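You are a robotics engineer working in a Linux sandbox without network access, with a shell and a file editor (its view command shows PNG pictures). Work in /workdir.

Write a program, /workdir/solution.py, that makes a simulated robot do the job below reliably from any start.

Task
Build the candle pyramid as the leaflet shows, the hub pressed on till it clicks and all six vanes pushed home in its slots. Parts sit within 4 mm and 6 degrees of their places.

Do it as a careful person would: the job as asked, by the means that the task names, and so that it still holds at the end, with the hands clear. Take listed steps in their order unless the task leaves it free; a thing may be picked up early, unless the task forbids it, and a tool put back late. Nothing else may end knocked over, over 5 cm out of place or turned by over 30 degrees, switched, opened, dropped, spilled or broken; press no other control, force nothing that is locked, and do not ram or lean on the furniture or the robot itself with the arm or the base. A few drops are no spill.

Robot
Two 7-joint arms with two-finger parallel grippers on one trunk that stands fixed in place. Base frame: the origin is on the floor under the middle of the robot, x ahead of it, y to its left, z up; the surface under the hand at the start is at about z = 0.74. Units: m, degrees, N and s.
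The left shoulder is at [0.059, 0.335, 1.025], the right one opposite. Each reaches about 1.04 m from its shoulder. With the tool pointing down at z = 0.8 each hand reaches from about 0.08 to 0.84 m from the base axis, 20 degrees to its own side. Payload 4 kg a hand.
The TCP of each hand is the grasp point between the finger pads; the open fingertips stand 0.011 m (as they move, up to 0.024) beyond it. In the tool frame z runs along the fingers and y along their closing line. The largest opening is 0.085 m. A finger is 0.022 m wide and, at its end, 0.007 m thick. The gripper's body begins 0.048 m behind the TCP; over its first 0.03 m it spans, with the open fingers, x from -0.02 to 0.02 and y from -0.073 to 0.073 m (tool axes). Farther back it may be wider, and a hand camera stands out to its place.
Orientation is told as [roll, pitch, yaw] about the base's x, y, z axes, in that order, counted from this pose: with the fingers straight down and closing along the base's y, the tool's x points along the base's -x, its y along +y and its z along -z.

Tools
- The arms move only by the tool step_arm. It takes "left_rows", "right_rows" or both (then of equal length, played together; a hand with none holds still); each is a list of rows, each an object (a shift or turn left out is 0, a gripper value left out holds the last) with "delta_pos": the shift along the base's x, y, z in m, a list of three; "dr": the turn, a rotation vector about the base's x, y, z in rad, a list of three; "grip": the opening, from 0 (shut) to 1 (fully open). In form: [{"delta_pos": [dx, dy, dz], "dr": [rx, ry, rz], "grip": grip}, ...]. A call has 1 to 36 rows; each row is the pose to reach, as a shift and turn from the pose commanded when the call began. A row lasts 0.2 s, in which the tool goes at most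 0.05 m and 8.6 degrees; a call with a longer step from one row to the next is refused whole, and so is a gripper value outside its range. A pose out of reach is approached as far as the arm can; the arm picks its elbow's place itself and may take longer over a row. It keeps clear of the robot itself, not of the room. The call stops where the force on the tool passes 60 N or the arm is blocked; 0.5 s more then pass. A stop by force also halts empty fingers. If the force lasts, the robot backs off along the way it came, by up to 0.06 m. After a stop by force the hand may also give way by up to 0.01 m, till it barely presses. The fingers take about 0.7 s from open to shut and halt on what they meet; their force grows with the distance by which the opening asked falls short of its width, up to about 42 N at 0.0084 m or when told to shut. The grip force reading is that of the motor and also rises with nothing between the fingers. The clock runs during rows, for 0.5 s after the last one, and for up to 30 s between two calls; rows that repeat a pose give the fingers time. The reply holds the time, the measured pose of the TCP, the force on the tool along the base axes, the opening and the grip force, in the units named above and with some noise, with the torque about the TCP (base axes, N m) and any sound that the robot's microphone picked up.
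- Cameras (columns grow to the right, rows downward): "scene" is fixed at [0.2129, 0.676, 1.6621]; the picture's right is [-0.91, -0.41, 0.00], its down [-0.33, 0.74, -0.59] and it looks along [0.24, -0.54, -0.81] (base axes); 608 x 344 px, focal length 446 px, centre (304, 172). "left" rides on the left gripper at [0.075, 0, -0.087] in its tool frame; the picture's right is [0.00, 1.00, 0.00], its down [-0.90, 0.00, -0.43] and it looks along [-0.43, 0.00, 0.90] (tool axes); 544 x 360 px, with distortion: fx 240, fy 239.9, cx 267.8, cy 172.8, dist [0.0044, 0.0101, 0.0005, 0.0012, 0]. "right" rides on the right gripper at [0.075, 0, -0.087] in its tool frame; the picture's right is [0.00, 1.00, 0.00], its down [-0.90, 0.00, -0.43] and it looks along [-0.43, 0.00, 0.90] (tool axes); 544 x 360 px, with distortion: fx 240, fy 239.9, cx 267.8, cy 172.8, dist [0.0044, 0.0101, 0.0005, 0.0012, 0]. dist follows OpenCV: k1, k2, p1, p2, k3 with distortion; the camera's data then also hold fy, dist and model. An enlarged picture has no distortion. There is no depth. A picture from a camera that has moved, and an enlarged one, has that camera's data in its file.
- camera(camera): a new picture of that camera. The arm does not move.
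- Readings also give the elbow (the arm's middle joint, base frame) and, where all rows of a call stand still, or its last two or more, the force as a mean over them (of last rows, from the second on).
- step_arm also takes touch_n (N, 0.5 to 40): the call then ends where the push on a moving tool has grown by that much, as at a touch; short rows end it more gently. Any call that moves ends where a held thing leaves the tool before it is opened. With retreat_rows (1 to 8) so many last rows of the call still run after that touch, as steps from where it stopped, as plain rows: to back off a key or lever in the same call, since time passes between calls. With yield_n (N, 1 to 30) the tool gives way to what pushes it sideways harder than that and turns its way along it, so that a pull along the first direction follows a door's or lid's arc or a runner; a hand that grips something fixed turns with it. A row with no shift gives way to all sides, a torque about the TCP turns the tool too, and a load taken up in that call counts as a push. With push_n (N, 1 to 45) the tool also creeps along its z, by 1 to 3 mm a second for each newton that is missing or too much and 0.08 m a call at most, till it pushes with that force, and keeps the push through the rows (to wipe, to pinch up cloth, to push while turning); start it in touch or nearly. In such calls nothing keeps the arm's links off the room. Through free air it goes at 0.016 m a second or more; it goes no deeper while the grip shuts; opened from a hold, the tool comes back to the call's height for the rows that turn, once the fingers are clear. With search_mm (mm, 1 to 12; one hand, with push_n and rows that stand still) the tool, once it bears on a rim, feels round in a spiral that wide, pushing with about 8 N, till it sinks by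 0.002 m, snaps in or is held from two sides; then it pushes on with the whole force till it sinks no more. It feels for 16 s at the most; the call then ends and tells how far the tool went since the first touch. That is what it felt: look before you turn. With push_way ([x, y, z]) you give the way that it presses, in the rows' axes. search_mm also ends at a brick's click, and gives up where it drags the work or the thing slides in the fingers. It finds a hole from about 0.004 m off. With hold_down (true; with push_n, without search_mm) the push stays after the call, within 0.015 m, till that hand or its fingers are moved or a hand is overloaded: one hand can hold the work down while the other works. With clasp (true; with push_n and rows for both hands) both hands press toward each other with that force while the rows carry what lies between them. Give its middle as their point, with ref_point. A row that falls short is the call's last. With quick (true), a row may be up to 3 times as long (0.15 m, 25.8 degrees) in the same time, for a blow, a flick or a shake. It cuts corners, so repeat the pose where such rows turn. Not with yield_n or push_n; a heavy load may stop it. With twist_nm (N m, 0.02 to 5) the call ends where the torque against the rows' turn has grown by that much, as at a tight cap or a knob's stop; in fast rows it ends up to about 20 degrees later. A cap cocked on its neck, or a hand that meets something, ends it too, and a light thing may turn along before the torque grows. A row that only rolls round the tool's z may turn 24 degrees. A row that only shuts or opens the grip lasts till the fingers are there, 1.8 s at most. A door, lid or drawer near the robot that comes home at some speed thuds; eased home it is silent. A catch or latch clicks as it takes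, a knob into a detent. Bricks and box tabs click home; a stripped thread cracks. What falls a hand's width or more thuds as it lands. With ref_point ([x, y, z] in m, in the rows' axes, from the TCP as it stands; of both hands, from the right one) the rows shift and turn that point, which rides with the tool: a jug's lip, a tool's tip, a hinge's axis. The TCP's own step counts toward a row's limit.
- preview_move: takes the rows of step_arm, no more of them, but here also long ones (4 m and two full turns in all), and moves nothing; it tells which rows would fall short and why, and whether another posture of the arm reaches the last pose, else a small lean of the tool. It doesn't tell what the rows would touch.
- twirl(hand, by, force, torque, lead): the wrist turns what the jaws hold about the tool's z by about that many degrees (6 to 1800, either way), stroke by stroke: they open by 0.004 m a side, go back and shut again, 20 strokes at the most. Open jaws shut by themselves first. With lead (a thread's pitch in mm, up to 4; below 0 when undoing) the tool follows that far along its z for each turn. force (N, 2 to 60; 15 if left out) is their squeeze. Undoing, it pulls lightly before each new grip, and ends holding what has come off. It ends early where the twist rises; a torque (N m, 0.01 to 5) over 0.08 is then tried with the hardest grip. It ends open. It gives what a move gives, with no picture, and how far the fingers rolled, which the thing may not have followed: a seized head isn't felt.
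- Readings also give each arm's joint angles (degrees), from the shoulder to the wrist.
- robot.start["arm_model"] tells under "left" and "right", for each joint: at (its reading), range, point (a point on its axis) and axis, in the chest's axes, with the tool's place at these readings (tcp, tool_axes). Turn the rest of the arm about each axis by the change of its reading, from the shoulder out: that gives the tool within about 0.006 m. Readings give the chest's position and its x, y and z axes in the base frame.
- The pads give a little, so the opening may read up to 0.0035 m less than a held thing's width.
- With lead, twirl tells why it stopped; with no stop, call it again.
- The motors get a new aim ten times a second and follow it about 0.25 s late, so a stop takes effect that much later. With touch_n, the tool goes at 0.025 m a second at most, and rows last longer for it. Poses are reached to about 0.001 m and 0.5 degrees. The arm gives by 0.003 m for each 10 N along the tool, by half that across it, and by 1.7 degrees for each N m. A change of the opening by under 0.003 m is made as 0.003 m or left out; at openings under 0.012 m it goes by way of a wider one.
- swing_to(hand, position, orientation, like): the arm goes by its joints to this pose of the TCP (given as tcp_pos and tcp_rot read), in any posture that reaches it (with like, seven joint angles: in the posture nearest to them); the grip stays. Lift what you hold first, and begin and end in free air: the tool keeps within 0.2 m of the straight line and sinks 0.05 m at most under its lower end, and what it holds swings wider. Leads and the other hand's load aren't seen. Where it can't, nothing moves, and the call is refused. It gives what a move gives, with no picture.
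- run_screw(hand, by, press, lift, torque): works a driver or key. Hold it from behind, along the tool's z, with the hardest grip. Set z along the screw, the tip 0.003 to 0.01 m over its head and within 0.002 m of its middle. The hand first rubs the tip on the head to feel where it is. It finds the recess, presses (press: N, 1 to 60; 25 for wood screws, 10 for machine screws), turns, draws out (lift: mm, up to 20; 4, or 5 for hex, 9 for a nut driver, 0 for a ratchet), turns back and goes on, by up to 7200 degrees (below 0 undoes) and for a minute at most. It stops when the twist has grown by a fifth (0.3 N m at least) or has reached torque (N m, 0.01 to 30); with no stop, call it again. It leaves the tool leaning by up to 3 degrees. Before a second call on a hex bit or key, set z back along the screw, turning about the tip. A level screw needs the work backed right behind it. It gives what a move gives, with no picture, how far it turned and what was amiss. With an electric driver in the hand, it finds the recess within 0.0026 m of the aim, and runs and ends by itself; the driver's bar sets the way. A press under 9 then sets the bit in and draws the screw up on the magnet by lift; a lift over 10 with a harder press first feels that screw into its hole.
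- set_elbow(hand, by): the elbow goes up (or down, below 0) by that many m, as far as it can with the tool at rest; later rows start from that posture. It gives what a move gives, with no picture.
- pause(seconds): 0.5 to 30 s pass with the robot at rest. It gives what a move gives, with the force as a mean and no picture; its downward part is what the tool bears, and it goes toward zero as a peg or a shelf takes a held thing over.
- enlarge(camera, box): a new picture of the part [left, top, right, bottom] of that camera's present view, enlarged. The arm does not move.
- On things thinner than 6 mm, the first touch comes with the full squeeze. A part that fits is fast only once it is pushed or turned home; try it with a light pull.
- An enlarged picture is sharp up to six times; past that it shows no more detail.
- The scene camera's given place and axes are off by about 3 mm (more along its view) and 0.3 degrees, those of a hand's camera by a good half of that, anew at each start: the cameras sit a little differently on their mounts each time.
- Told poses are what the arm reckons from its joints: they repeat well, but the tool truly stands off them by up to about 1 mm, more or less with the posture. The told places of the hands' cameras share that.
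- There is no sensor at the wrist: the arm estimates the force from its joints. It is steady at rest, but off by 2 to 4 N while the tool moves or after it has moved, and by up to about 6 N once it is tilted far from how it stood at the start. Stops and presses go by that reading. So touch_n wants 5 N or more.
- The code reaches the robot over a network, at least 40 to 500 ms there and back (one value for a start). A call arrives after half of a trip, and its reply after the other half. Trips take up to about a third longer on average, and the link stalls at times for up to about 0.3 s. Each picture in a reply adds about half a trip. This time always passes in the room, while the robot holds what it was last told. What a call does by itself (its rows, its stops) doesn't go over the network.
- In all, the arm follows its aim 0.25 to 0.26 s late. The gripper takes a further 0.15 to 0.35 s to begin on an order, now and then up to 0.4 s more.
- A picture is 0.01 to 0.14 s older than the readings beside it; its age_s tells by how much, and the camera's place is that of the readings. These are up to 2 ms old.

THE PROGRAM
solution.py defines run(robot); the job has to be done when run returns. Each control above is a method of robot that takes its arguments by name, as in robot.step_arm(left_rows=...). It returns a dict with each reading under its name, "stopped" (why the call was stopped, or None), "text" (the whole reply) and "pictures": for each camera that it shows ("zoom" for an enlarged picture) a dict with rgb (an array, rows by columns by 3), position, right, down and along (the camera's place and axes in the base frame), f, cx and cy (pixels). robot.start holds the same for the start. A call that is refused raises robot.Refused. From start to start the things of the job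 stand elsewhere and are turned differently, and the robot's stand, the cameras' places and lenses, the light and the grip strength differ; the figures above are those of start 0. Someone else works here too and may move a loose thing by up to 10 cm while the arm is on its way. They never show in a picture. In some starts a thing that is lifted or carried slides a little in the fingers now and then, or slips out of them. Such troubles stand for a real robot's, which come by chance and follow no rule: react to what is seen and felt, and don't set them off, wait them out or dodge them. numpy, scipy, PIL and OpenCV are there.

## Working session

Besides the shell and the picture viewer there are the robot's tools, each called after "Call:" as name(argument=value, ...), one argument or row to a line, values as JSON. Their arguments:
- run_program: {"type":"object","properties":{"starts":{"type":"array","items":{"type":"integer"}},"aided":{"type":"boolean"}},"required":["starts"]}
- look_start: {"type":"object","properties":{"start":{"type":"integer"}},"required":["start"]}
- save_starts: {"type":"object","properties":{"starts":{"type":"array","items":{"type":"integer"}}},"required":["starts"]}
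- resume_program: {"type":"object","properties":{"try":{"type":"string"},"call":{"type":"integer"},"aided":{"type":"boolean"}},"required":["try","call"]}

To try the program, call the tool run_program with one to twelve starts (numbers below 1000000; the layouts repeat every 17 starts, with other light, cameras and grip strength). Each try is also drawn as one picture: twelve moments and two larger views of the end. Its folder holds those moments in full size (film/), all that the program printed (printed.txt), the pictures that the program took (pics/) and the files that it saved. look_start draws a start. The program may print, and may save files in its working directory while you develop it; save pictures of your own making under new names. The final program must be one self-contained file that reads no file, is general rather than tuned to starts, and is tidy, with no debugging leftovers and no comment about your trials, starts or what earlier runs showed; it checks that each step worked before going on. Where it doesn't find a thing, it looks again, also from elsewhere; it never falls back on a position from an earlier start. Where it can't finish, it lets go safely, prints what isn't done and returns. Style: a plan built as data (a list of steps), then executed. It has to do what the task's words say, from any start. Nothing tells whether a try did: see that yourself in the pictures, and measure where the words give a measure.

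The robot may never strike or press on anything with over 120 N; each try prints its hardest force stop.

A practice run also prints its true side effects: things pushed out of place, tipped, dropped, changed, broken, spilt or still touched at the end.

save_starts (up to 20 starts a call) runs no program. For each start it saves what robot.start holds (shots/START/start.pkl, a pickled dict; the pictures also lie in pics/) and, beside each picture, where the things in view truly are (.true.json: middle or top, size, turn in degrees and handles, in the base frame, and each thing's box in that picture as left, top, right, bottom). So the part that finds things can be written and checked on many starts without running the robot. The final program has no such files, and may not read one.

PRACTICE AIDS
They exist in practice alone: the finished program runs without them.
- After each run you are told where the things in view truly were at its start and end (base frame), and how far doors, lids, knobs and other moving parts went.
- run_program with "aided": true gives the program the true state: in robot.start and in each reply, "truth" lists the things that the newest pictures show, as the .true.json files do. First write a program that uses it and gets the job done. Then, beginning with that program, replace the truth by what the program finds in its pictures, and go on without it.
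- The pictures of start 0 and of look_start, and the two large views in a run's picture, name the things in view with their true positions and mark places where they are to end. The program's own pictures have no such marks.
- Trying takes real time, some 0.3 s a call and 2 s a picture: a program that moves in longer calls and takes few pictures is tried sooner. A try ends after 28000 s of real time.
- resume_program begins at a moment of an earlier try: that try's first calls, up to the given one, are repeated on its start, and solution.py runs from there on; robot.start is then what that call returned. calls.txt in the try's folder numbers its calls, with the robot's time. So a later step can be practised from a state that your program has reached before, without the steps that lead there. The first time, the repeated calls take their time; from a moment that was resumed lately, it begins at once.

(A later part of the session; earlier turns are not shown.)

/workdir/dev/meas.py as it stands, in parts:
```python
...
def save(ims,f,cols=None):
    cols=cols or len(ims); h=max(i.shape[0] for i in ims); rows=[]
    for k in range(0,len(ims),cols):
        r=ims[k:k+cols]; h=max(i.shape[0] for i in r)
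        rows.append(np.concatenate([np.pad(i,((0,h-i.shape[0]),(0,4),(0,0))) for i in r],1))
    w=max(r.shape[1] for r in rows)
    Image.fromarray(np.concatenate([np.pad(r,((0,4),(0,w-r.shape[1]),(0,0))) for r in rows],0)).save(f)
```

Call:
run_program(
  starts=[119,120,122,126,128,129,131,135,139,144,147,149],
)

```text
start 119: the program ran to its end; ended at 1815 s after 981 calls; force stops 0; side effects: none; picture: runs/049_start119/film.png
truly, at the start (base frame, m): pyramid base middle [0.395, 0.041, 0.758], turned -4.0 degrees; pyramid turntable middle [0.536, 0.46, 0.844], turned 172.0 degrees; skep figure middle [0.509, 0.291, 0.777], turned -65.0 degrees; apple tree figure middle [0.647, 0.342, 0.773], turned -171.0 degrees; turned post middle [0.446, 0.411, 0.844], turned -89.0 degrees; beeswax candle middle [0.361, 0.409, 0.79], turned -89.0 degrees; turned post middle [0.448, 0.347, 0.844], turned -89.0 degrees; beeswax candle middle [0.363, 0.345, 0.79], turned -89.0 degrees; turned post middle [0.449, 0.283, 0.844], turned -89.0 degrees; beeswax candle middle [0.364, 0.281, 0.79], turned -89.0 degrees; turned post middle [0.45, 0.219, 0.844], turned -89.0 degrees; beeswax candle middle [0.365, 0.217, 0.79], turned -89.0 degrees; pyramid cross middle [0.545, -0.286, 0.77], turned -91.0 degrees; pyramid vane middle [0.449, -0.182, 0.771], turned -91.0 degrees; pyramid vane middle [0.446, -0.307, 0.771], turned -91.0 degrees; pyramid vane middle [0.402, -0.181, 0.771], turned -91.0 degrees
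truly, at the end (base frame, m): pyramid base middle [0.396, 0.043, 0.758], turned -4.0 degrees; pyramid turntable middle [0.396, 0.042, 0.862], turned 173.0 degrees; skep figure middle [0.367, 0.047, 0.805], turned -177.0 degrees; apple tree figure middle [0.426, 0.038, 0.815], turned 102.0 degrees; turned post middle [0.401, 0.111, 0.845], turned -122.0 degrees; beeswax candle middle [0.455, -0.025, 0.793], turned -123.0 degrees; turned post middle [0.328, 0.047, 0.845], turned -61.0 degrees; beeswax candle middle [0.329, -0.016, 0.793], turned 102.0 degrees; turned post middle [0.392, -0.025, 0.845], turned -64.0 degrees; beeswax candle middle [0.337, 0.11, 0.793], turned 26.0 degrees; turned post middle [0.464, 0.038, 0.845], turned -33.0 degrees; beeswax candle middle [0.463, 0.102, 0.793], turned -49.0 degrees; pyramid cross middle [0.397, 0.043, 0.925], turned -94.0 degrees; pyramid vane middle [0.33, 0.046, 0.961], turned 177.0 degrees; pyramid vane middle [0.36, -0.013, 0.961], turned -123.0 degrees; pyramid vane middle [0.463, 0.039, 0.961], turned -3.0 degrees

start 120: the program ran to its end; ended at 1988 s after 1000 calls; force stops 0; side effects: none; picture: runs/049_start120/film.png
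truly, at the start (base frame, m): pyramid base middle [0.468, 0.0, 0.758], turned 96.0 degrees; pyramid turntable middle [0.466, 0.531, 0.844], turned 72.0 degrees; skep figure middle [0.561, 0.483, 0.762], turned -38.0 degrees; apple tree figure middle [0.636, 0.289, 0.773], turned -114.0 degrees; turned post middle [0.463, 0.435, 0.844], turned -96.0 degrees; beeswax candle middle [0.378, 0.444, 0.79], turned -96.0 degrees; turned post middle [0.456, 0.371, 0.844], turned -96.0 degrees; beeswax candle middle [0.371, 0.38, 0.79], turned -96.0 degrees; turned post middle [0.449, 0.308, 0.844], turned -96.0 degrees; beeswax candle middle [0.365, 0.317, 0.79], turned -96.0 degrees; turned post middle [0.442, 0.244, 0.844], turned -96.0 degrees; beeswax candle middle [0.358, 0.253, 0.79], turned -96.0 degrees; pyramid cross middle [0.472, -0.325, 0.77], turned -81.0 degrees; pyramid vane middle [0.359, -0.24, 0.771], turned -81.0 degrees; pyramid vane middle [0.379, -0.363, 0.771], turned -81.0 degrees; pyramid vane middle [0.313, -0.247, 0.771], turned -81.0 degrees
truly, at the end (base frame, m): pyramid base middle [0.469, 0.001, 0.758], turned 96.0 degrees; pyramid turntable middle [0.469, 0.002, 0.862], turned 5.0 degrees; skep figure middle [0.439, -0.001, 0.805], turned 118.0 degrees; apple tree figure middle [0.499, 0.004, 0.815], turned 20.0 degrees; turned post middle [0.537, 0.009, 0.845], turned -54.0 degrees; beeswax candle middle [0.525, 0.071, 0.793], turned -38.0 degrees; turned post middle [0.477, -0.066, 0.845], turned -156.0 degrees; beeswax candle middle [0.413, -0.069, 0.793], turned 112.0 degrees; turned post middle [0.402, -0.006, 0.845], turned -53.0 degrees; beeswax candle middle [0.399, 0.057, 0.793], turned 52.0 degrees; turned post middle [0.462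, 0.069, 0.845], turned -68.0 degrees; beeswax candle middle [0.539, -0.054, 0.793], turned -83.0 degrees; pyramid cross middle [0.469, 0.001, 0.925], turned -84.0 degrees; pyramid vane middle [0.403, -0.006, 0.961], turned -174.0 degrees; pyramid vane middle [0.443, -0.059, 0.961], turned -114.0 degrees; pyramid vane middle [0.536, 0.009, 0.961], turned 6.0 degrees

start 122: the program ran to its end; ended at 1874 s after 1219 calls; force stops 0; side effects: none; picture: runs/049_start122/film.png
truly, at the start (base frame, m): pyramid base middle [0.495, 0.006, 0.758], turned -77.0 degrees; pyramid turntable middle [0.473, 0.504, 0.844], turned -161.0 degrees; skep figure middle [0.261, 0.115, 0.762], turned -126.0 degrees; apple tree figure middle [0.555, 0.347, 0.767], turned -42.0 degrees; turned post middle [0.419, 0.419, 0.844], turned -94.0 degrees; beeswax candle middle [0.334, 0.425, 0.79], turned -94.0 degrees; turned post middle [0.414, 0.355, 0.844], turned -94.0 degrees; beeswax candle middle [0.329, 0.361, 0.79], turned -94.0 degrees; turned post middle [0.409, 0.291, 0.844], turned -94.0 degrees; beeswax candle middle [0.325, 0.297, 0.79], turned -94.0 degrees; turned post middle [0.405, 0.227, 0.844], turned -94.0 degrees; beeswax candle middle [0.32, 0.233, 0.79], turned -94.0 degrees; pyramid cross middle [0.465, -0.389, 0.77], turned -113.0 degrees; pyramid vane middle [0.415, -0.257, 0.771], turned -113.0 degrees; pyramid vane middle [0.366, -0.373, 0.771], turned -113.0 degrees; pyramid vane middle [0.371, -0.239, 0.771], turned -113.0 degrees
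truly, at the end (base frame, m): pyramid base middle [0.499, 0.005, 0.758], turned -77.0 degrees; pyramid turntable middle [0.499, 0.005, 0.862], turned 105.0 degrees; skep figure middle [0.506, -0.024, 0.805], turned -145.0 degrees; apple tree figure middle [0.491, 0.034, 0.815], turned -31.0 degrees; turned post middle [0.565, 0.021, 0.845], turned -51.0 degrees; beeswax candle middle [0.546, 0.081, 0.793], turned -32.0 degrees; turned post middle [0.483, 0.071, 0.845], turned -77.0 degrees; beeswax candle middle [0.452, -0.071, 0.793], turned 119.0 degrees; turned post middle [0.433, -0.01, 0.845], turned -47.0 degrees; beeswax candle middle [0.423, 0.053, 0.793], turned 73.0 degrees; turned post middle [0.515, -0.061, 0.845], turned -92.0 degrees; beeswax candle middle [0.575, -0.041, 0.793], turned -60.0 degrees; pyramid cross middle [0.5, 0.005, 0.925], turned -77.0 degrees; pyramid vane middle [0.435, 0.024, 0.961], turned 163.0 degrees; pyramid vane middle [0.451, -0.041, 0.961], turned -137.0 degrees; pyramid vane middle [0.514, -0.06, 0.961], turned -77.0 degrees

start 126: the program ran to its end; ended at 1521 s after 909 calls; force stops 0; side effects: none; picture: runs/049_start126/film.png
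truly, at the start (base frame, m): pyramid base middle [0.494, -0.046, 0.758], turned -90.0 degrees; pyramid turntable middle [0.58, 0.416, 0.838], turned -159.0 degrees; skep figure middle [0.387, 0.419, 0.762], turned -13.0 degrees; apple tree figure middle [0.292, 0.091, 0.773], turned 45.0 degrees; turned post middle [0.465, 0.339, 0.844], turned -88.0 degrees; beeswax candle middle [0.38, 0.336, 0.79], turned -88.0 degrees; turned post middle [0.467, 0.275, 0.844], turned -88.0 degrees; beeswax candle middle [0.382, 0.272, 0.79], turned -88.0 degrees; turned post middle [0.469, 0.211, 0.844], turned -88.0 degrees; beeswax candle middle [0.384, 0.208, 0.79], turned -88.0 degrees; turned post middle [0.471, 0.147, 0.844], turned -88.0 degrees; beeswax candle middle [0.386, 0.144, 0.79], turned -88.0 degrees; pyramid cross middle [0.553, -0.369, 0.77], turned -95.0 degrees; pyramid vane middle [0.465, -0.259, 0.771], turned -95.0 degrees; pyramid vane middle [0.454, -0.383, 0.771], turned -95.0 degrees; pyramid vane middle [0.418, -0.255, 0.771], turned -95.0 degrees
truly, at the end (base frame, m): pyramid base middle [0.494, -0.045, 0.758], turned -90.0 degrees; pyramid turntable middle [0.494, -0.045, 0.862], turned 1.0 degrees; skep figure middle [0.524, -0.045, 0.805], turned 112.0 degrees; apple tree figure middle [0.464, -0.045, 0.815], turned -105.0 degrees; turned post middle [0.426, -0.046, 0.845], turned -45.0 degrees; beeswax candle middle [0.431, 0.017, 0.793], turned 31.0 degrees; turned post middle [0.494, 0.023, 0.845], turned -89.0 degrees; beeswax candle middle [0.432, -0.109, 0.793], turned 133.0 degrees; turned post middle [0.495, -0.113, 0.845], turned -134.0 degrees; beeswax candle middle [0.557, -0.106, 0.793], turned -75.0 degrees; turned post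 middle [0.562, -0.045, 0.845], turned -135.0 degrees; beeswax candle middle [0.556, 0.017, 0.793], turned 1.0 degrees; pyramid cross middle [0.494, -0.046, 0.925], turned -90.0 degrees; pyramid vane middle [0.427, -0.045, 0.961], turned 180.0 degrees; pyramid vane middle [0.461, -0.103, 0.961], turned -120.0 degrees; pyramid vane middle [0.56, -0.045, 0.961], turned 0.0 degrees

start 128: the program ran to its end; ended at 1441 s after 862 calls; force stops 0; side effects: none; picture: runs/049_start128/film.png
truly, at the start (base frame, m): pyramid base middle [0.493, 0.056, 0.758], turned -89.0 degrees; pyramid turntable middle [0.666, 0.446, 0.844], turned -128.0 degrees; skep figure middle [0.399, 0.529, 0.753], turned 174.0 degrees; turned post middle [0.472, 0.46, 0.844], turned -91.0 degrees; beeswax candle middle [0.387, 0.461, 0.79], turned -91.0 degrees; turned post middle [0.471, 0.396, 0.844], turned -91.0 degrees; beeswax candle middle [0.386, 0.397, 0.79], turned -91.0 degrees; turned post middle [0.47, 0.332, 0.844], turned -91.0 degrees; beeswax candle middle [0.385, 0.333, 0.79], turned -91.0 degrees; turned post middle [0.47, 0.268, 0.844], turned -91.0 degrees; beeswax candle middle [0.385, 0.269, 0.79], turned -91.0 degrees; pyramid cross middle [0.539, -0.278, 0.77], turned -95.0 degrees; pyramid vane middle [0.451, -0.167, 0.771], turned -95.0 degrees; pyramid vane middle [0.44, -0.292, 0.771], turned -95.0 degrees; pyramid vane middle [0.405, -0.163, 0.771], turned -95.0 degrees; pyramid vane middle [0.393, -0.287, 0.771], turned -95.0 degrees
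truly, at the end (base frame, m): pyramid base middle [0.495, 0.056, 0.758], turned -89.0 degrees; pyramid turntable middle [0.494, 0.056, 0.862], turned 3.0 degrees; skep figure middle [0.465, 0.054, 0.805], turned 35.0 degrees; apple tree figure middle [0.525, 0.057, 0.815], turned -117.0 degrees; turned post middle [0.563, 0.057, 0.845], turned -43.0 degrees; beeswax candle middle [0.559, -0.006, 0.793], turned -133.0 degrees; turned post middle [0.496, -0.013, 0.845], turned -103.0 degrees; beeswax candle middle [0.556, 0.12, 0.793], turned -44.0 degrees; turned post middle [0.427, 0.054, 0.845], turned -58.0 degrees; beeswax candle middle [0.431, 0.117, 0.793], turned 16.0 degrees; turned post middle [0.493, 0.123, 0.845], turned -119.0 degrees; beeswax candle middle [0.433, -0.009, 0.793], turned 121.0 degrees; pyramid cross middle [0.495, 0.055, 0.926], turned -89.0 degrees; pyramid vane middle [0.561, 0.057, 0.961], turned 1.0 degrees; pyramid vane middle [0.529, -0.001, 0.961], turned -59.0 degrees; pyramid vane middle [0.428, 0.054, 0.961], turned -179.0 degrees

start 129: the program ran to its end; ended at 1448 s after 881 calls; force stops 0; side effects: none; picture: runs/049_start129/film.png
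truly, at the start (base frame, m): pyramid base middle [0.427, -0.039, 0.758], turned -90.0 degrees; pyramid turntable middle [0.604, 0.412, 0.838], turned 118.0 degrees; skep figure middle [0.591, 0.093, 0.753], turned -163.0 degrees; apple tree figure middle [0.532, 0.229, 0.767], turned 13.0 degrees; turned post middle [0.432, 0.385, 0.844], turned -110.0 degrees; beeswax candle middle [0.352, 0.414, 0.79], turned -110.0 degrees; turned post middle [0.41, 0.325, 0.844], turned -110.0 degrees; beeswax candle middle [0.33, 0.353, 0.79], turned -110.0 degrees; turned post middle [0.388, 0.264, 0.844], turned -110.0 degrees; beeswax candle middle [0.308, 0.293, 0.79], turned -110.0 degrees; turned post middle [0.367, 0.204, 0.844], turned -110.0 degrees; beeswax candle middle [0.287, 0.233, 0.79], turned -110.0 degrees; pyramid cross middle [0.544, -0.398, 0.77], turned -94.0 degrees; pyramid vane middle [0.453, -0.29, 0.771], turned -94.0 degrees; pyramid vane middle [0.445, -0.415, 0.771], turned -94.0 degrees; pyramid vane middle [0.406, -0.287, 0.771], turned -94.0 degrees
truly, at the end (base frame, m): pyramid base middle [0.427, -0.039, 0.758], turned -90.0 degrees; pyramid turntable middle [0.428, -0.039, 0.862], turned 88.0 degrees; skep figure middle [0.427, -0.069, 0.805], turned -113.0 degrees; apple tree figure middle [0.429, -0.009, 0.815], turned -45.0 degrees; turned post middle [0.428, -0.107, 0.845], turned 150.0 degrees; turned post middle [0.428, 0.029, 0.845], turned 149.0 degrees; beeswax candle middle [0.364, 0.024, 0.793], turned 45.0 degrees; turned post middle [0.36, -0.039, 0.845], turned -60.0 degrees; beeswax candle middle [0.365, -0.102, 0.793], turned 119.0 degrees; turned post middle [0.496, -0.039, 0.845], turned 165.0 degrees; pyramid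 cross middle [0.428, -0.039, 0.926], turned -90.0 degrees; pyramid vane middle [0.486, -0.006, 0.961], turned 29.0 degrees; pyramid vane middle [0.485, -0.073, 0.961], turned -31.0 degrees; pyramid vane middle [0.37, -0.072, 0.961], turned -151.0 degrees; pyramid vane middle [0.428, 0.028, 0.961], turned 89.0 degrees; pyramid vane middle [0.427, -0.105, 0.961], turned -91.0 degrees

start 131: the program ran to its end; ended at 1665 s after 1046 calls; force stops 1, the hardest at 65 N; side effects: none; picture: runs/049_start131/film.png
truly, at the start (base frame, m): pyramid base middle [0.52, 0.037, 0.758], turned -97.0 degrees; pyramid turntable middle [0.612, 0.336, 0.859], turned 18.0 degrees; skep figure middle [0.322, 0.498, 0.762], turned -177.0 degrees; apple tree figure middle [0.437, 0.471, 0.773], turned -127.0 degrees; turned post middle [0.46, 0.419, 0.844], turned -86.0 degrees; beeswax candle middle [0.375, 0.413, 0.79], turned -86.0 degrees; turned post middle [0.465, 0.355, 0.844], turned -86.0 degrees; beeswax candle middle [0.38, 0.349, 0.79], turned -86.0 degrees; turned post middle [0.47, 0.291, 0.844], turned -86.0 degrees; beeswax candle middle [0.385, 0.285, 0.79], turned -86.0 degrees; turned post middle [0.475, 0.228, 0.844], turned -86.0 degrees; beeswax candle middle [0.39, 0.221, 0.79], turned -86.0 degrees; pyramid cross middle [0.515, -0.34, 0.77], turned -110.0 degrees; pyramid vane middle [0.458, -0.211, 0.771], turned -110.0 degrees; pyramid vane middle [0.415, -0.329, 0.771], turned -110.0 degrees; pyramid vane middle [0.413, -0.195, 0.771], turned -110.0 degrees
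truly, at the end (base frame, m): pyramid base middle [0.526, 0.038, 0.758], turned -97.0 degrees; pyramid turntable middle [0.526, 0.039, 0.862], turned -6.0 degrees; skep figure middle [0.555, 0.035, 0.805], turned -156.0 degrees; apple tree figure middle [0.495, 0.042, 0.815], turned -41.0 degrees; turned post middle [0.517, -0.029, 0.845], turned -99.0 degrees; beeswax candle middle [0.471, 0.109, 0.793], turned 8.0 degrees; turned post middle [0.458, 0.046, 0.845], turned -63.0 degrees; beeswax candle middle [0.456, -0.017, 0.793], turned 113.0 degrees; turned post middle [0.534, 0.106, 0.845], turned -112.0 degrees; beeswax candle middle [0.581, -0.032, 0.793], turned -82.0 degrees; turned post middle [0.593, 0.03, 0.845], turned -44.0 degrees; beeswax candle middle [0.596, 0.093, 0.793], turned -22.0 degrees; pyramid cross middle [0.526, 0.038, 0.926], turned -97.0 degrees; pyramid vane middle [0.46, 0.046, 0.961], turned 173.0 degrees; pyramid vane middle [0.499, 0.1, 0.961], turned 113.0 degrees; pyramid vane middle [0.565, 0.092, 0.961], turned 53.0 degrees

start 135: the program ran to its end; ended at 1578 s after 964 calls; force stops 0; side effects: none; picture: runs/049_start135/film.png
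truly, at the start (base frame, m): pyramid base middle [0.561, 0.065, 0.758], turned 4.0 degrees; pyramid turntable middle [0.559, 0.444, 0.861], turned -84.0 degrees; skep figure middle [0.646, 0.406, 0.762], turned 60.0 degrees; apple tree figure middle [0.498, 0.526, 0.773], turned 54.0 degrees; turned post middle [0.451, 0.464, 0.844], turned -84.0 degrees; beeswax candle middle [0.367, 0.456, 0.79], turned -84.0 degrees; turned post middle [0.458, 0.4, 0.844], turned -84.0 degrees; beeswax candle middle [0.373, 0.392, 0.79], turned -84.0 degrees; turned post middle [0.464, 0.337, 0.844], turned -84.0 degrees; beeswax candle middle [0.379, 0.328, 0.79], turned -84.0 degrees; turned post middle [0.47, 0.273, 0.844], turned -84.0 degrees; beeswax candle middle [0.386, 0.265, 0.79], turned -84.0 degrees; pyramid cross middle [0.536, -0.312, 0.77], turned -103.0 degrees; pyramid vane middle [0.463, -0.19, 0.771], turned -103.0 degrees; pyramid vane middle [0.435, -0.312, 0.771], turned -103.0 degrees; pyramid vane middle [0.418, -0.18, 0.771], turned -103.0 degrees
truly, at the end (base frame, m): pyramid base middle [0.563, 0.065, 0.758], turned 4.0 degrees; pyramid turntable middle [0.563, 0.065, 0.862], turned -174.0 degrees; skep figure middle [0.534, 0.063, 0.805], turned 84.0 degrees; apple tree figure middle [0.593, 0.068, 0.815], turned -133.0 degrees; turned post middle [0.567, -0.003, 0.845], turned -147.0 degrees; turned post middle [0.495, 0.061, 0.845], turned -26.0 degrees; beeswax candle middle [0.496, 0.125, 0.793], turned 19.0 degrees; turned post middle [0.559, 0.133, 0.845], turned -115.0 degrees; beeswax candle middle [0.504, -0.002, 0.793], turned 123.0 degrees; turned post middle [0.631, 0.07, 0.845], turned -26.0 degrees; beeswax candle middle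 [0.63, 0.006, 0.793], turned -56.0 degrees; pyramid cross middle [0.564, 0.065, 0.925], turned -86.0 degrees; pyramid vane middle [0.592, 0.126, 0.961], turned 65.0 degrees; pyramid vane middle [0.525, 0.12, 0.961], turned 125.0 degrees; pyramid vane middle [0.63, 0.071, 0.961], turned 5.0 degrees; pyramid vane middle [0.535, 0.005, 0.961], turned -115.0 degrees

start 139: the program ran to its end; ended at 1775 s after 1239 calls; force stops 0; side effects: none; picture: runs/049_start139/film.png
truly, at the start (base frame, m): pyramid base middle [0.495, 0.006, 0.758], turned -77.0 degrees; pyramid turntable middle [0.473, 0.504, 0.844], turned -161.0 degrees; skep figure middle [0.261, 0.115, 0.762], turned -126.0 degrees; apple tree figure middle [0.555, 0.347, 0.767], turned -42.0 degrees; turned post middle [0.419, 0.419, 0.844], turned -94.0 degrees; beeswax candle middle [0.334, 0.425, 0.79], turned -94.0 degrees; turned post middle [0.414, 0.355, 0.844], turned -94.0 degrees; beeswax candle middle [0.329, 0.361, 0.79], turned -94.0 degrees; turned post middle [0.409, 0.291, 0.844], turned -94.0 degrees; beeswax candle middle [0.325, 0.297, 0.79], turned -94.0 degrees; turned post middle [0.405, 0.227, 0.844], turned -94.0 degrees; beeswax candle middle [0.32, 0.233, 0.79], turned -94.0 degrees; pyramid cross middle [0.465, -0.389, 0.77], turned -113.0 degrees; pyramid vane middle [0.415, -0.257, 0.771], turned -113.0 degrees; pyramid vane middle [0.366, -0.373, 0.771], turned -113.0 degrees; pyramid vane middle [0.371, -0.239, 0.771], turned -113.0 degrees
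truly, at the end (base frame, m): pyramid base middle [0.499, 0.005, 0.758], turned -77.0 degrees; pyramid turntable middle [0.499, 0.006, 0.862], turned -165.0 degrees; skep figure middle [0.645, 0.003, 0.754], turned 18.0 degrees; apple tree figure middle [0.47, -0.002, 0.815], turned 66.0 degrees; turned post middle [0.565, 0.021, 0.845], turned -43.0 degrees; beeswax candle middle [0.545, 0.081, 0.793], turned -32.0 degrees; turned post middle [0.483, 0.071, 0.845], turned -91.0 degrees; beeswax candle middle [0.451, -0.071, 0.793], turned 133.0 degrees; turned post middle [0.432, -0.01, 0.845], turned -62.0 degrees; beeswax candle middle [0.424, 0.052, 0.793], turned 87.0 degrees; turned post middle [0.515, -0.061, 0.845], turned -136.0 degrees; beeswax candle middle [0.575, -0.041, 0.793], turned -91.0 degrees; pyramid cross middle [0.499, 0.006, 0.925], turned -76.0 degrees; pyramid vane middle [0.545, -0.043, 0.961], turned -47.0 degrees; pyramid vane middle [0.564, 0.021, 0.961], turned 13.0 degrees; pyramid vane middle [0.48, -0.058, 0.961], turned -107.0 degrees

start 144: the program ran to its end; ended at 1890 s after 950 calls; force stops 0; side effects: none; picture: runs/049_start144/film.png
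truly, at the start (base frame, m): pyramid base middle [0.497, 0.001, 0.758], turned -88.0 degrees; pyramid turntable middle [0.659, 0.404, 0.844], turned 149.0 degrees; skep figure middle [0.696, 0.275, 0.753], turned 91.0 degrees; apple tree figure middle [0.6, 0.142, 0.752], turned 144.0 degrees; turned post middle [0.472, 0.387, 0.844], turned -80.0 degrees; beeswax candle middle [0.388, 0.373, 0.79], turned -80.0 degrees; turned post middle [0.483, 0.324, 0.844], turned -80.0 degrees; beeswax candle middle [0.399, 0.31, 0.79], turned -80.0 degrees; turned post middle [0.494, 0.261, 0.844], turned -80.0 degrees; beeswax candle middle [0.41, 0.247, 0.79], turned -80.0 degrees; turned post middle [0.504, 0.198, 0.844], turned -80.0 degrees; beeswax candle middle [0.42, 0.183, 0.79], turned -80.0 degrees; pyramid cross middle [0.581, -0.33, 0.77], turned -73.0 degrees; pyramid vane middle [0.458, -0.261, 0.771], turned -73.0 degrees; pyramid vane middle [0.494, -0.38, 0.771], turned -73.0 degrees; pyramid vane middle [0.413, -0.274, 0.771], turned -73.0 degrees
truly, at the end (base frame, m): pyramid base middle [0.499, 0.001, 0.758], turned -88.0 degrees; pyramid turntable middle [0.499, 0.0, 0.862], turned -178.0 degrees; skep figure middle [0.529, 0.002, 0.805], turned -66.0 degrees; apple tree figure middle [0.469, -0.001, 0.815], turned -168.0 degrees; turned post middle [0.431, -0.001, 0.845], turned -43.0 degrees; beeswax candle middle [0.434, 0.062, 0.793], turned 32.0 degrees; turned post middle [0.497, 0.069, 0.845], turned -89.0 degrees; beeswax candle middle [0.438, -0.064, 0.793], turned 122.0 degrees; turned post middle [0.501, -0.067, 0.845], turned -73.0 degrees; beeswax candle middle [0.56, 0.066, 0.793], turned -16.0 degrees; turned post middle [0.567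, 0.003, 0.845], turned -43.0 degrees; beeswax candle middle [0.564, -0.06, 0.793], turned -58.0 degrees; pyramid cross middle [0.5, 0.0, 0.925], turned -88.0 degrees; pyramid vane middle [0.432, -0.002, 0.961], turned -178.0 degrees; pyramid vane middle [0.464, 0.057, 0.961], turned 122.0 degrees; pyramid vane middle [0.53, 0.059, 0.96], turned 62.0 degrees

start 147: the program ran to its end; ended at 1596 s after 917 calls; force stops 0; side effects: none; picture: runs/049_start147/film.png
truly, at the start (base frame, m): pyramid base middle [0.538, -0.016, 0.758], turned -97.0 degrees; pyramid turntable middle [0.656, 0.431, 0.859], turned -108.0 degrees; skep figure middle [0.303, 0.394, 0.753], turned -119.0 degrees; apple tree figure middle [0.576, 0.105, 0.752], turned -92.0 degrees; turned post middle [0.493, 0.42, 0.844], turned -98.0 degrees; beeswax candle middle [0.409, 0.433, 0.79], turned -98.0 degrees; turned post middle [0.484, 0.357, 0.844], turned -98.0 degrees; beeswax candle middle [0.4, 0.369, 0.79], turned -98.0 degrees; turned post middle [0.475, 0.294, 0.844], turned -98.0 degrees; beeswax candle middle [0.39, 0.306, 0.79], turned -98.0 degrees; turned post middle [0.465, 0.23, 0.844], turned -98.0 degrees; beeswax candle middle [0.381, 0.243, 0.79], turned -98.0 degrees; pyramid cross middle [0.5, -0.336, 0.77], turned -91.0 degrees; pyramid vane middle [0.404, -0.232, 0.771], turned -91.0 degrees; pyramid vane middle [0.401, -0.357, 0.771], turned -91.0 degrees; pyramid vane middle [0.357, -0.23, 0.771], turned -91.0 degrees
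truly, at the end (base frame, m): pyramid base middle [0.539, -0.016, 0.758], turned -97.0 degrees; pyramid turntable middle [0.54, -0.016, 0.862], turned 176.0 degrees; skep figure middle [0.51, -0.014, 0.805], turned -41.0 degrees; apple tree figure middle [0.57, -0.018, 0.815], turned -51.0 degrees; turned post middle [0.607, -0.024, 0.845], turned 173.0 degrees; beeswax candle middle [0.609, 0.04, 0.793], turned -52.0 degrees; turned post middle [0.547, 0.052, 0.845], turned -36.0 degrees; beeswax candle middle [0.484, 0.055, 0.793], turned 9.0 degrees; turned post middle [0.472, -0.008, 0.845], turned -52.0 degrees; beeswax candle middle [0.469, -0.071, 0.793], turned 99.0 degrees; turned post middle [0.532, -0.083, 0.845], turned -81.0 degrees; beeswax candle middle [0.595, -0.085, 0.793], turned -96.0 degrees; pyramid cross middle [0.539, -0.016, 0.926], turned -97.0 degrees; pyramid vane middle [0.579, 0.038, 0.961], turned 54.0 degrees; pyramid vane middle [0.513, 0.045, 0.961], turned 114.0 degrees; pyramid vane middle [0.5, -0.07, 0.961], turned -126.0 degrees

start 149: the program ran to its end; ended at 1691 s after 880 calls; force stops 0; side effects: none; picture: runs/049_start149/film.png
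truly, at the start (base frame, m): pyramid base middle [0.417, -0.049, 0.758], turned 8.0 degrees; pyramid turntable middle [0.505, 0.381, 0.844], turned 126.0 degrees; skep figure middle [0.45, 0.228, 0.777], turned -35.0 degrees; apple tree figure middle [0.364, 0.4, 0.773], turned 89.0 degrees; turned post middle [0.405, 0.336, 0.844], turned -90.0 degrees; beeswax candle middle [0.32, 0.336, 0.79], turned -90.0 degrees; turned post middle [0.405, 0.272, 0.844], turned -90.0 degrees; beeswax candle middle [0.32, 0.272, 0.79], turned -90.0 degrees; turned post middle [0.405, 0.208, 0.844], turned -90.0 degrees; beeswax candle middle [0.32, 0.208, 0.79], turned -90.0 degrees; turned post middle [0.405, 0.144, 0.844], turned -90.0 degrees; beeswax candle middle [0.32, 0.144, 0.79], turned -90.0 degrees; pyramid cross middle [0.462, -0.437, 0.77], turned -112.0 degrees; pyramid vane middle [0.41, -0.306, 0.771], turned -112.0 degrees; pyramid vane middle [0.363, -0.422, 0.771], turned -112.0 degrees; pyramid vane middle [0.366, -0.289, 0.771], turned -112.0 degrees
truly, at the end (base frame, m): pyramid base middle [0.418, -0.049, 0.758], turned 8.0 degrees; pyramid turntable middle [0.418, -0.049, 0.862], turned 7.0 degrees; skep figure middle [0.388, -0.053, 0.805], turned -133.0 degrees; apple tree figure middle [0.448, -0.046, 0.815], turned 19.0 degrees; turned post middle [0.351, -0.059, 0.845], turned -66.0 degrees; beeswax candle middle [0.347, 0.004, 0.793], turned 82.0 degrees; turned post middle [0.408, 0.018, 0.845], turned -67.0 degrees; beeswax candle middle [0.365, -0.12, 0.793], turned 143.0 degrees; turned post middle [0.427, -0.117, 0.845], turned -127.0 degrees; beeswax candle middle [0.471, 0.022, 0.793], turned -7.0 degrees; turned post middle [0.485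, -0.04, 0.845], turned -51.0 degrees; beeswax candle middle [0.489, -0.102, 0.793], turned -36.0 degrees; pyramid cross middle [0.418, -0.05, 0.925], turned -82.0 degrees; pyramid vane middle [0.377, 0.003, 0.961], turned 128.0 degrees; pyramid vane middle [0.352, -0.059, 0.961], turned -172.0 degrees; pyramid vane middle [0.484, -0.04, 0.961], turned 8.0 degrees
```

```bash
cd /workdir; ls runs | tail -15; ls runs/049_start139 | head; diff solution.py dev/solution_049.py && echo same; wc -l solution.py src/*.py
```

```text
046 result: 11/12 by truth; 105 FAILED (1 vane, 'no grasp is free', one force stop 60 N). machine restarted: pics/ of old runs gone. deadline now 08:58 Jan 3
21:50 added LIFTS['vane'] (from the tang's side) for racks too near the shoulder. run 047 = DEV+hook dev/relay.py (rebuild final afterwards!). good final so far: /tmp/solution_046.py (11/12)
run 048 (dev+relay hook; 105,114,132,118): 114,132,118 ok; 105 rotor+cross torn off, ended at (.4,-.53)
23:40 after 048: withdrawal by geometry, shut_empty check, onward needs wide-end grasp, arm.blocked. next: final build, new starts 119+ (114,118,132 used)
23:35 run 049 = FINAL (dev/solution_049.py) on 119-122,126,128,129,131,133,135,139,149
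fake_starts62
fake_starts63
fake_starts65
fake_starts66
fake_starts7
fake_starts70
fake_starts71
fake_starts72
fake_starts73
fake_starts74
fake_starts77
fake_starts78
fake_starts79
fake_starts83
fake_starts9
calls.txt
film
film.png
pics
printed.txt
solution.py
same
  2542 solution.py
   291 src/s1_geometry.py
   129 src/s2_shapes.py
   228 src/s3_fit.py
   232 src/s4_search.py
   258 src/s5_arms.py
   323 src/s6_cell.py
   381 src/s7_plan.py
   710 src/s8_job.py
  5094 total
```

```bash
cd /workdir; ls runs/049_start139/film; for s in 119 120 122 126 128 129 131 135 139 144 147 149; do echo -n "$s $(wc -l < runs/049_start$s/calls.txt) $(tail -1 runs/049_start$s/calls.txt | cut -c1-60) : "; awk '{printf "%s",($4=="enlarge"?"E":$4=="swing_to"?"W":".")}' runs/049_start$s/calls.txt | grep -o "E.E.E.E...E.E.E.E" | wc -l; done; cat dev/zs.py
```

```text
00_0s.png
01_55s.png
02_114s.png
03_160s.png
04_270s.png
05_418s.png
06_638s.png
07_832s.png
08_1024s.png
09_1197s.png
10_1473s.png
11_1775s.png
119 981 981 1814.5 s step_arm : 1
120 1000 1000 1987.5 s step_arm : 3
122 1219 1219 1874.4 s step_arm : 2
126 909 909 1520.5 s step_arm : 1
128 862 862 1440.7 s step_arm : 1
129 881 881 1447.5 s step_arm : 1
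131 1046 1046 1664.5 s step_arm : 1
135 964 964 1578.1 s step_arm : 1
139 1239 1239 1774.7 s step_arm : 1
144 950 950 1889.9 s step_arm : 2
147 917 917 1596.1 s step_arm : 1
149 880 880 1691.0 s step_arm : 2
"""zs.py RUN FROM TO [cols scale]: montage of the enlarged pictures between two calls"""
from ov import *
Z=zooms('/workdir/runs/'+sys.argv[1]); ks=[k for k in Z if int(sys.argv[2])<=k<=int(sys.argv[3])]; cols=int(sys.argv[4]) if len(sys.argv)>4 else 4; sc=float(sys.argv[5]) if len(sys.argv)>5 else .5
ims=[]
for k in ks:
    im=cv2.resize(np.array(Image.open(Z[k]).convert('RGB')),None,fx=sc,fy=sc,interpolation=cv2.INTER_AREA); cv2.putText(im,str(k),(4,16),0,.55,(255,0,255),2); ims.append(im)
save(ims,'/workdir/pics/m.png',cols); print(ks)
```

View /workdir/runs/049_start139/film.png

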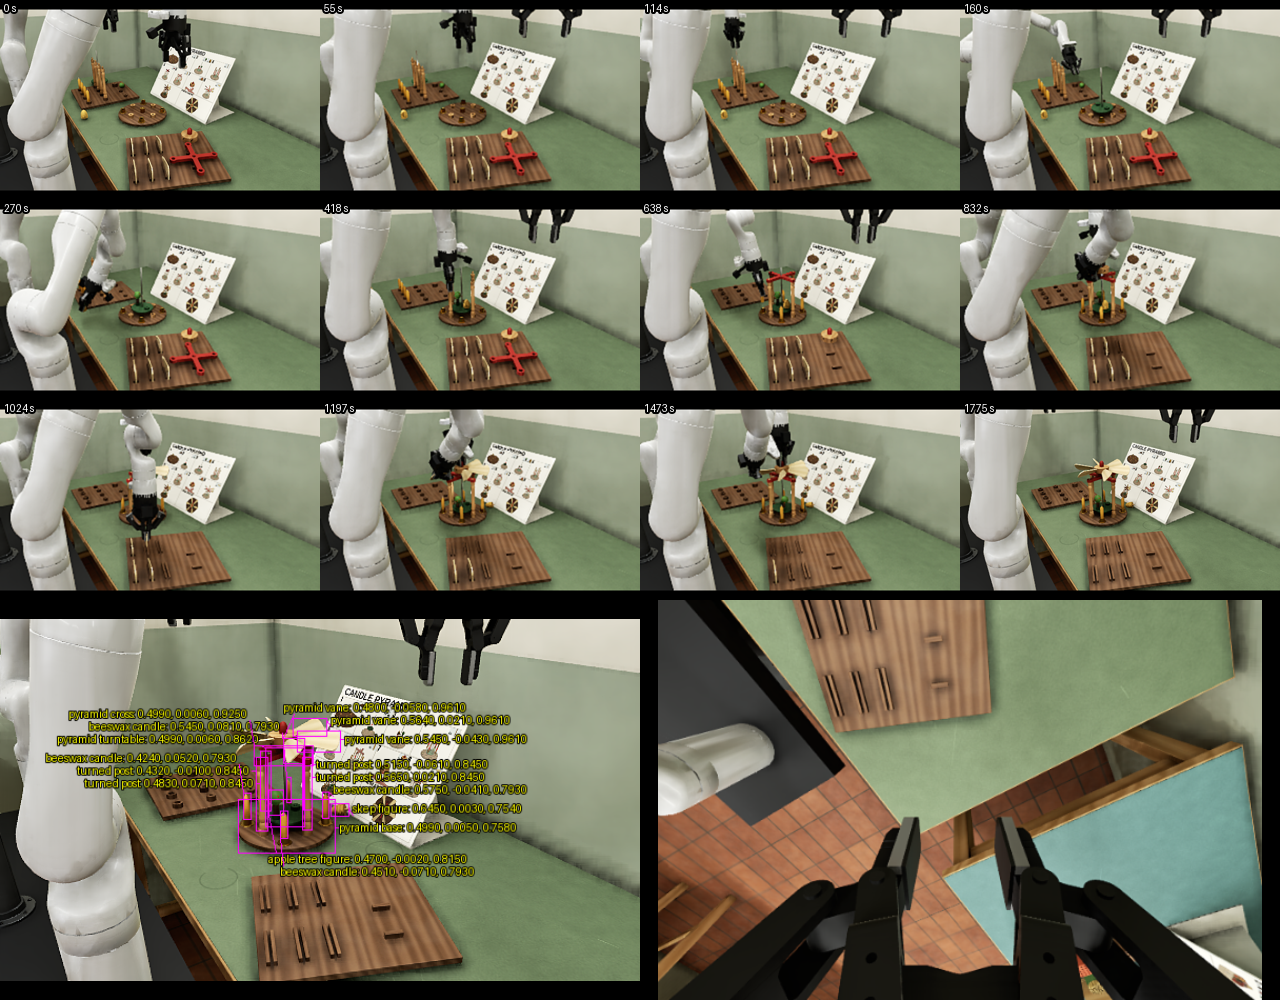

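```bash
cd /workdir; python3 - <<'E'
from PIL import Image
import glob
fs=sorted(glob.glob('runs/049_start139/film/*.png'))[4:]
print(Image.open(fs[0]).size)
W,H=Image.open(fs[0]).size
ims=[Image.open(f).convert('RGB').crop((int(W*.3),int(H*.25),int(W*.62),int(H*.72))).resize((410,340),Image.LANCZOS) for f in fs]
m=Image.new('RGB',(410*4,340*2))
for i,im in enumerate(ims): m.paste(im,(410*(i%4),340*(i//4)))
m.save('pics/m.png')
E
```

```text
(640, 400)
```

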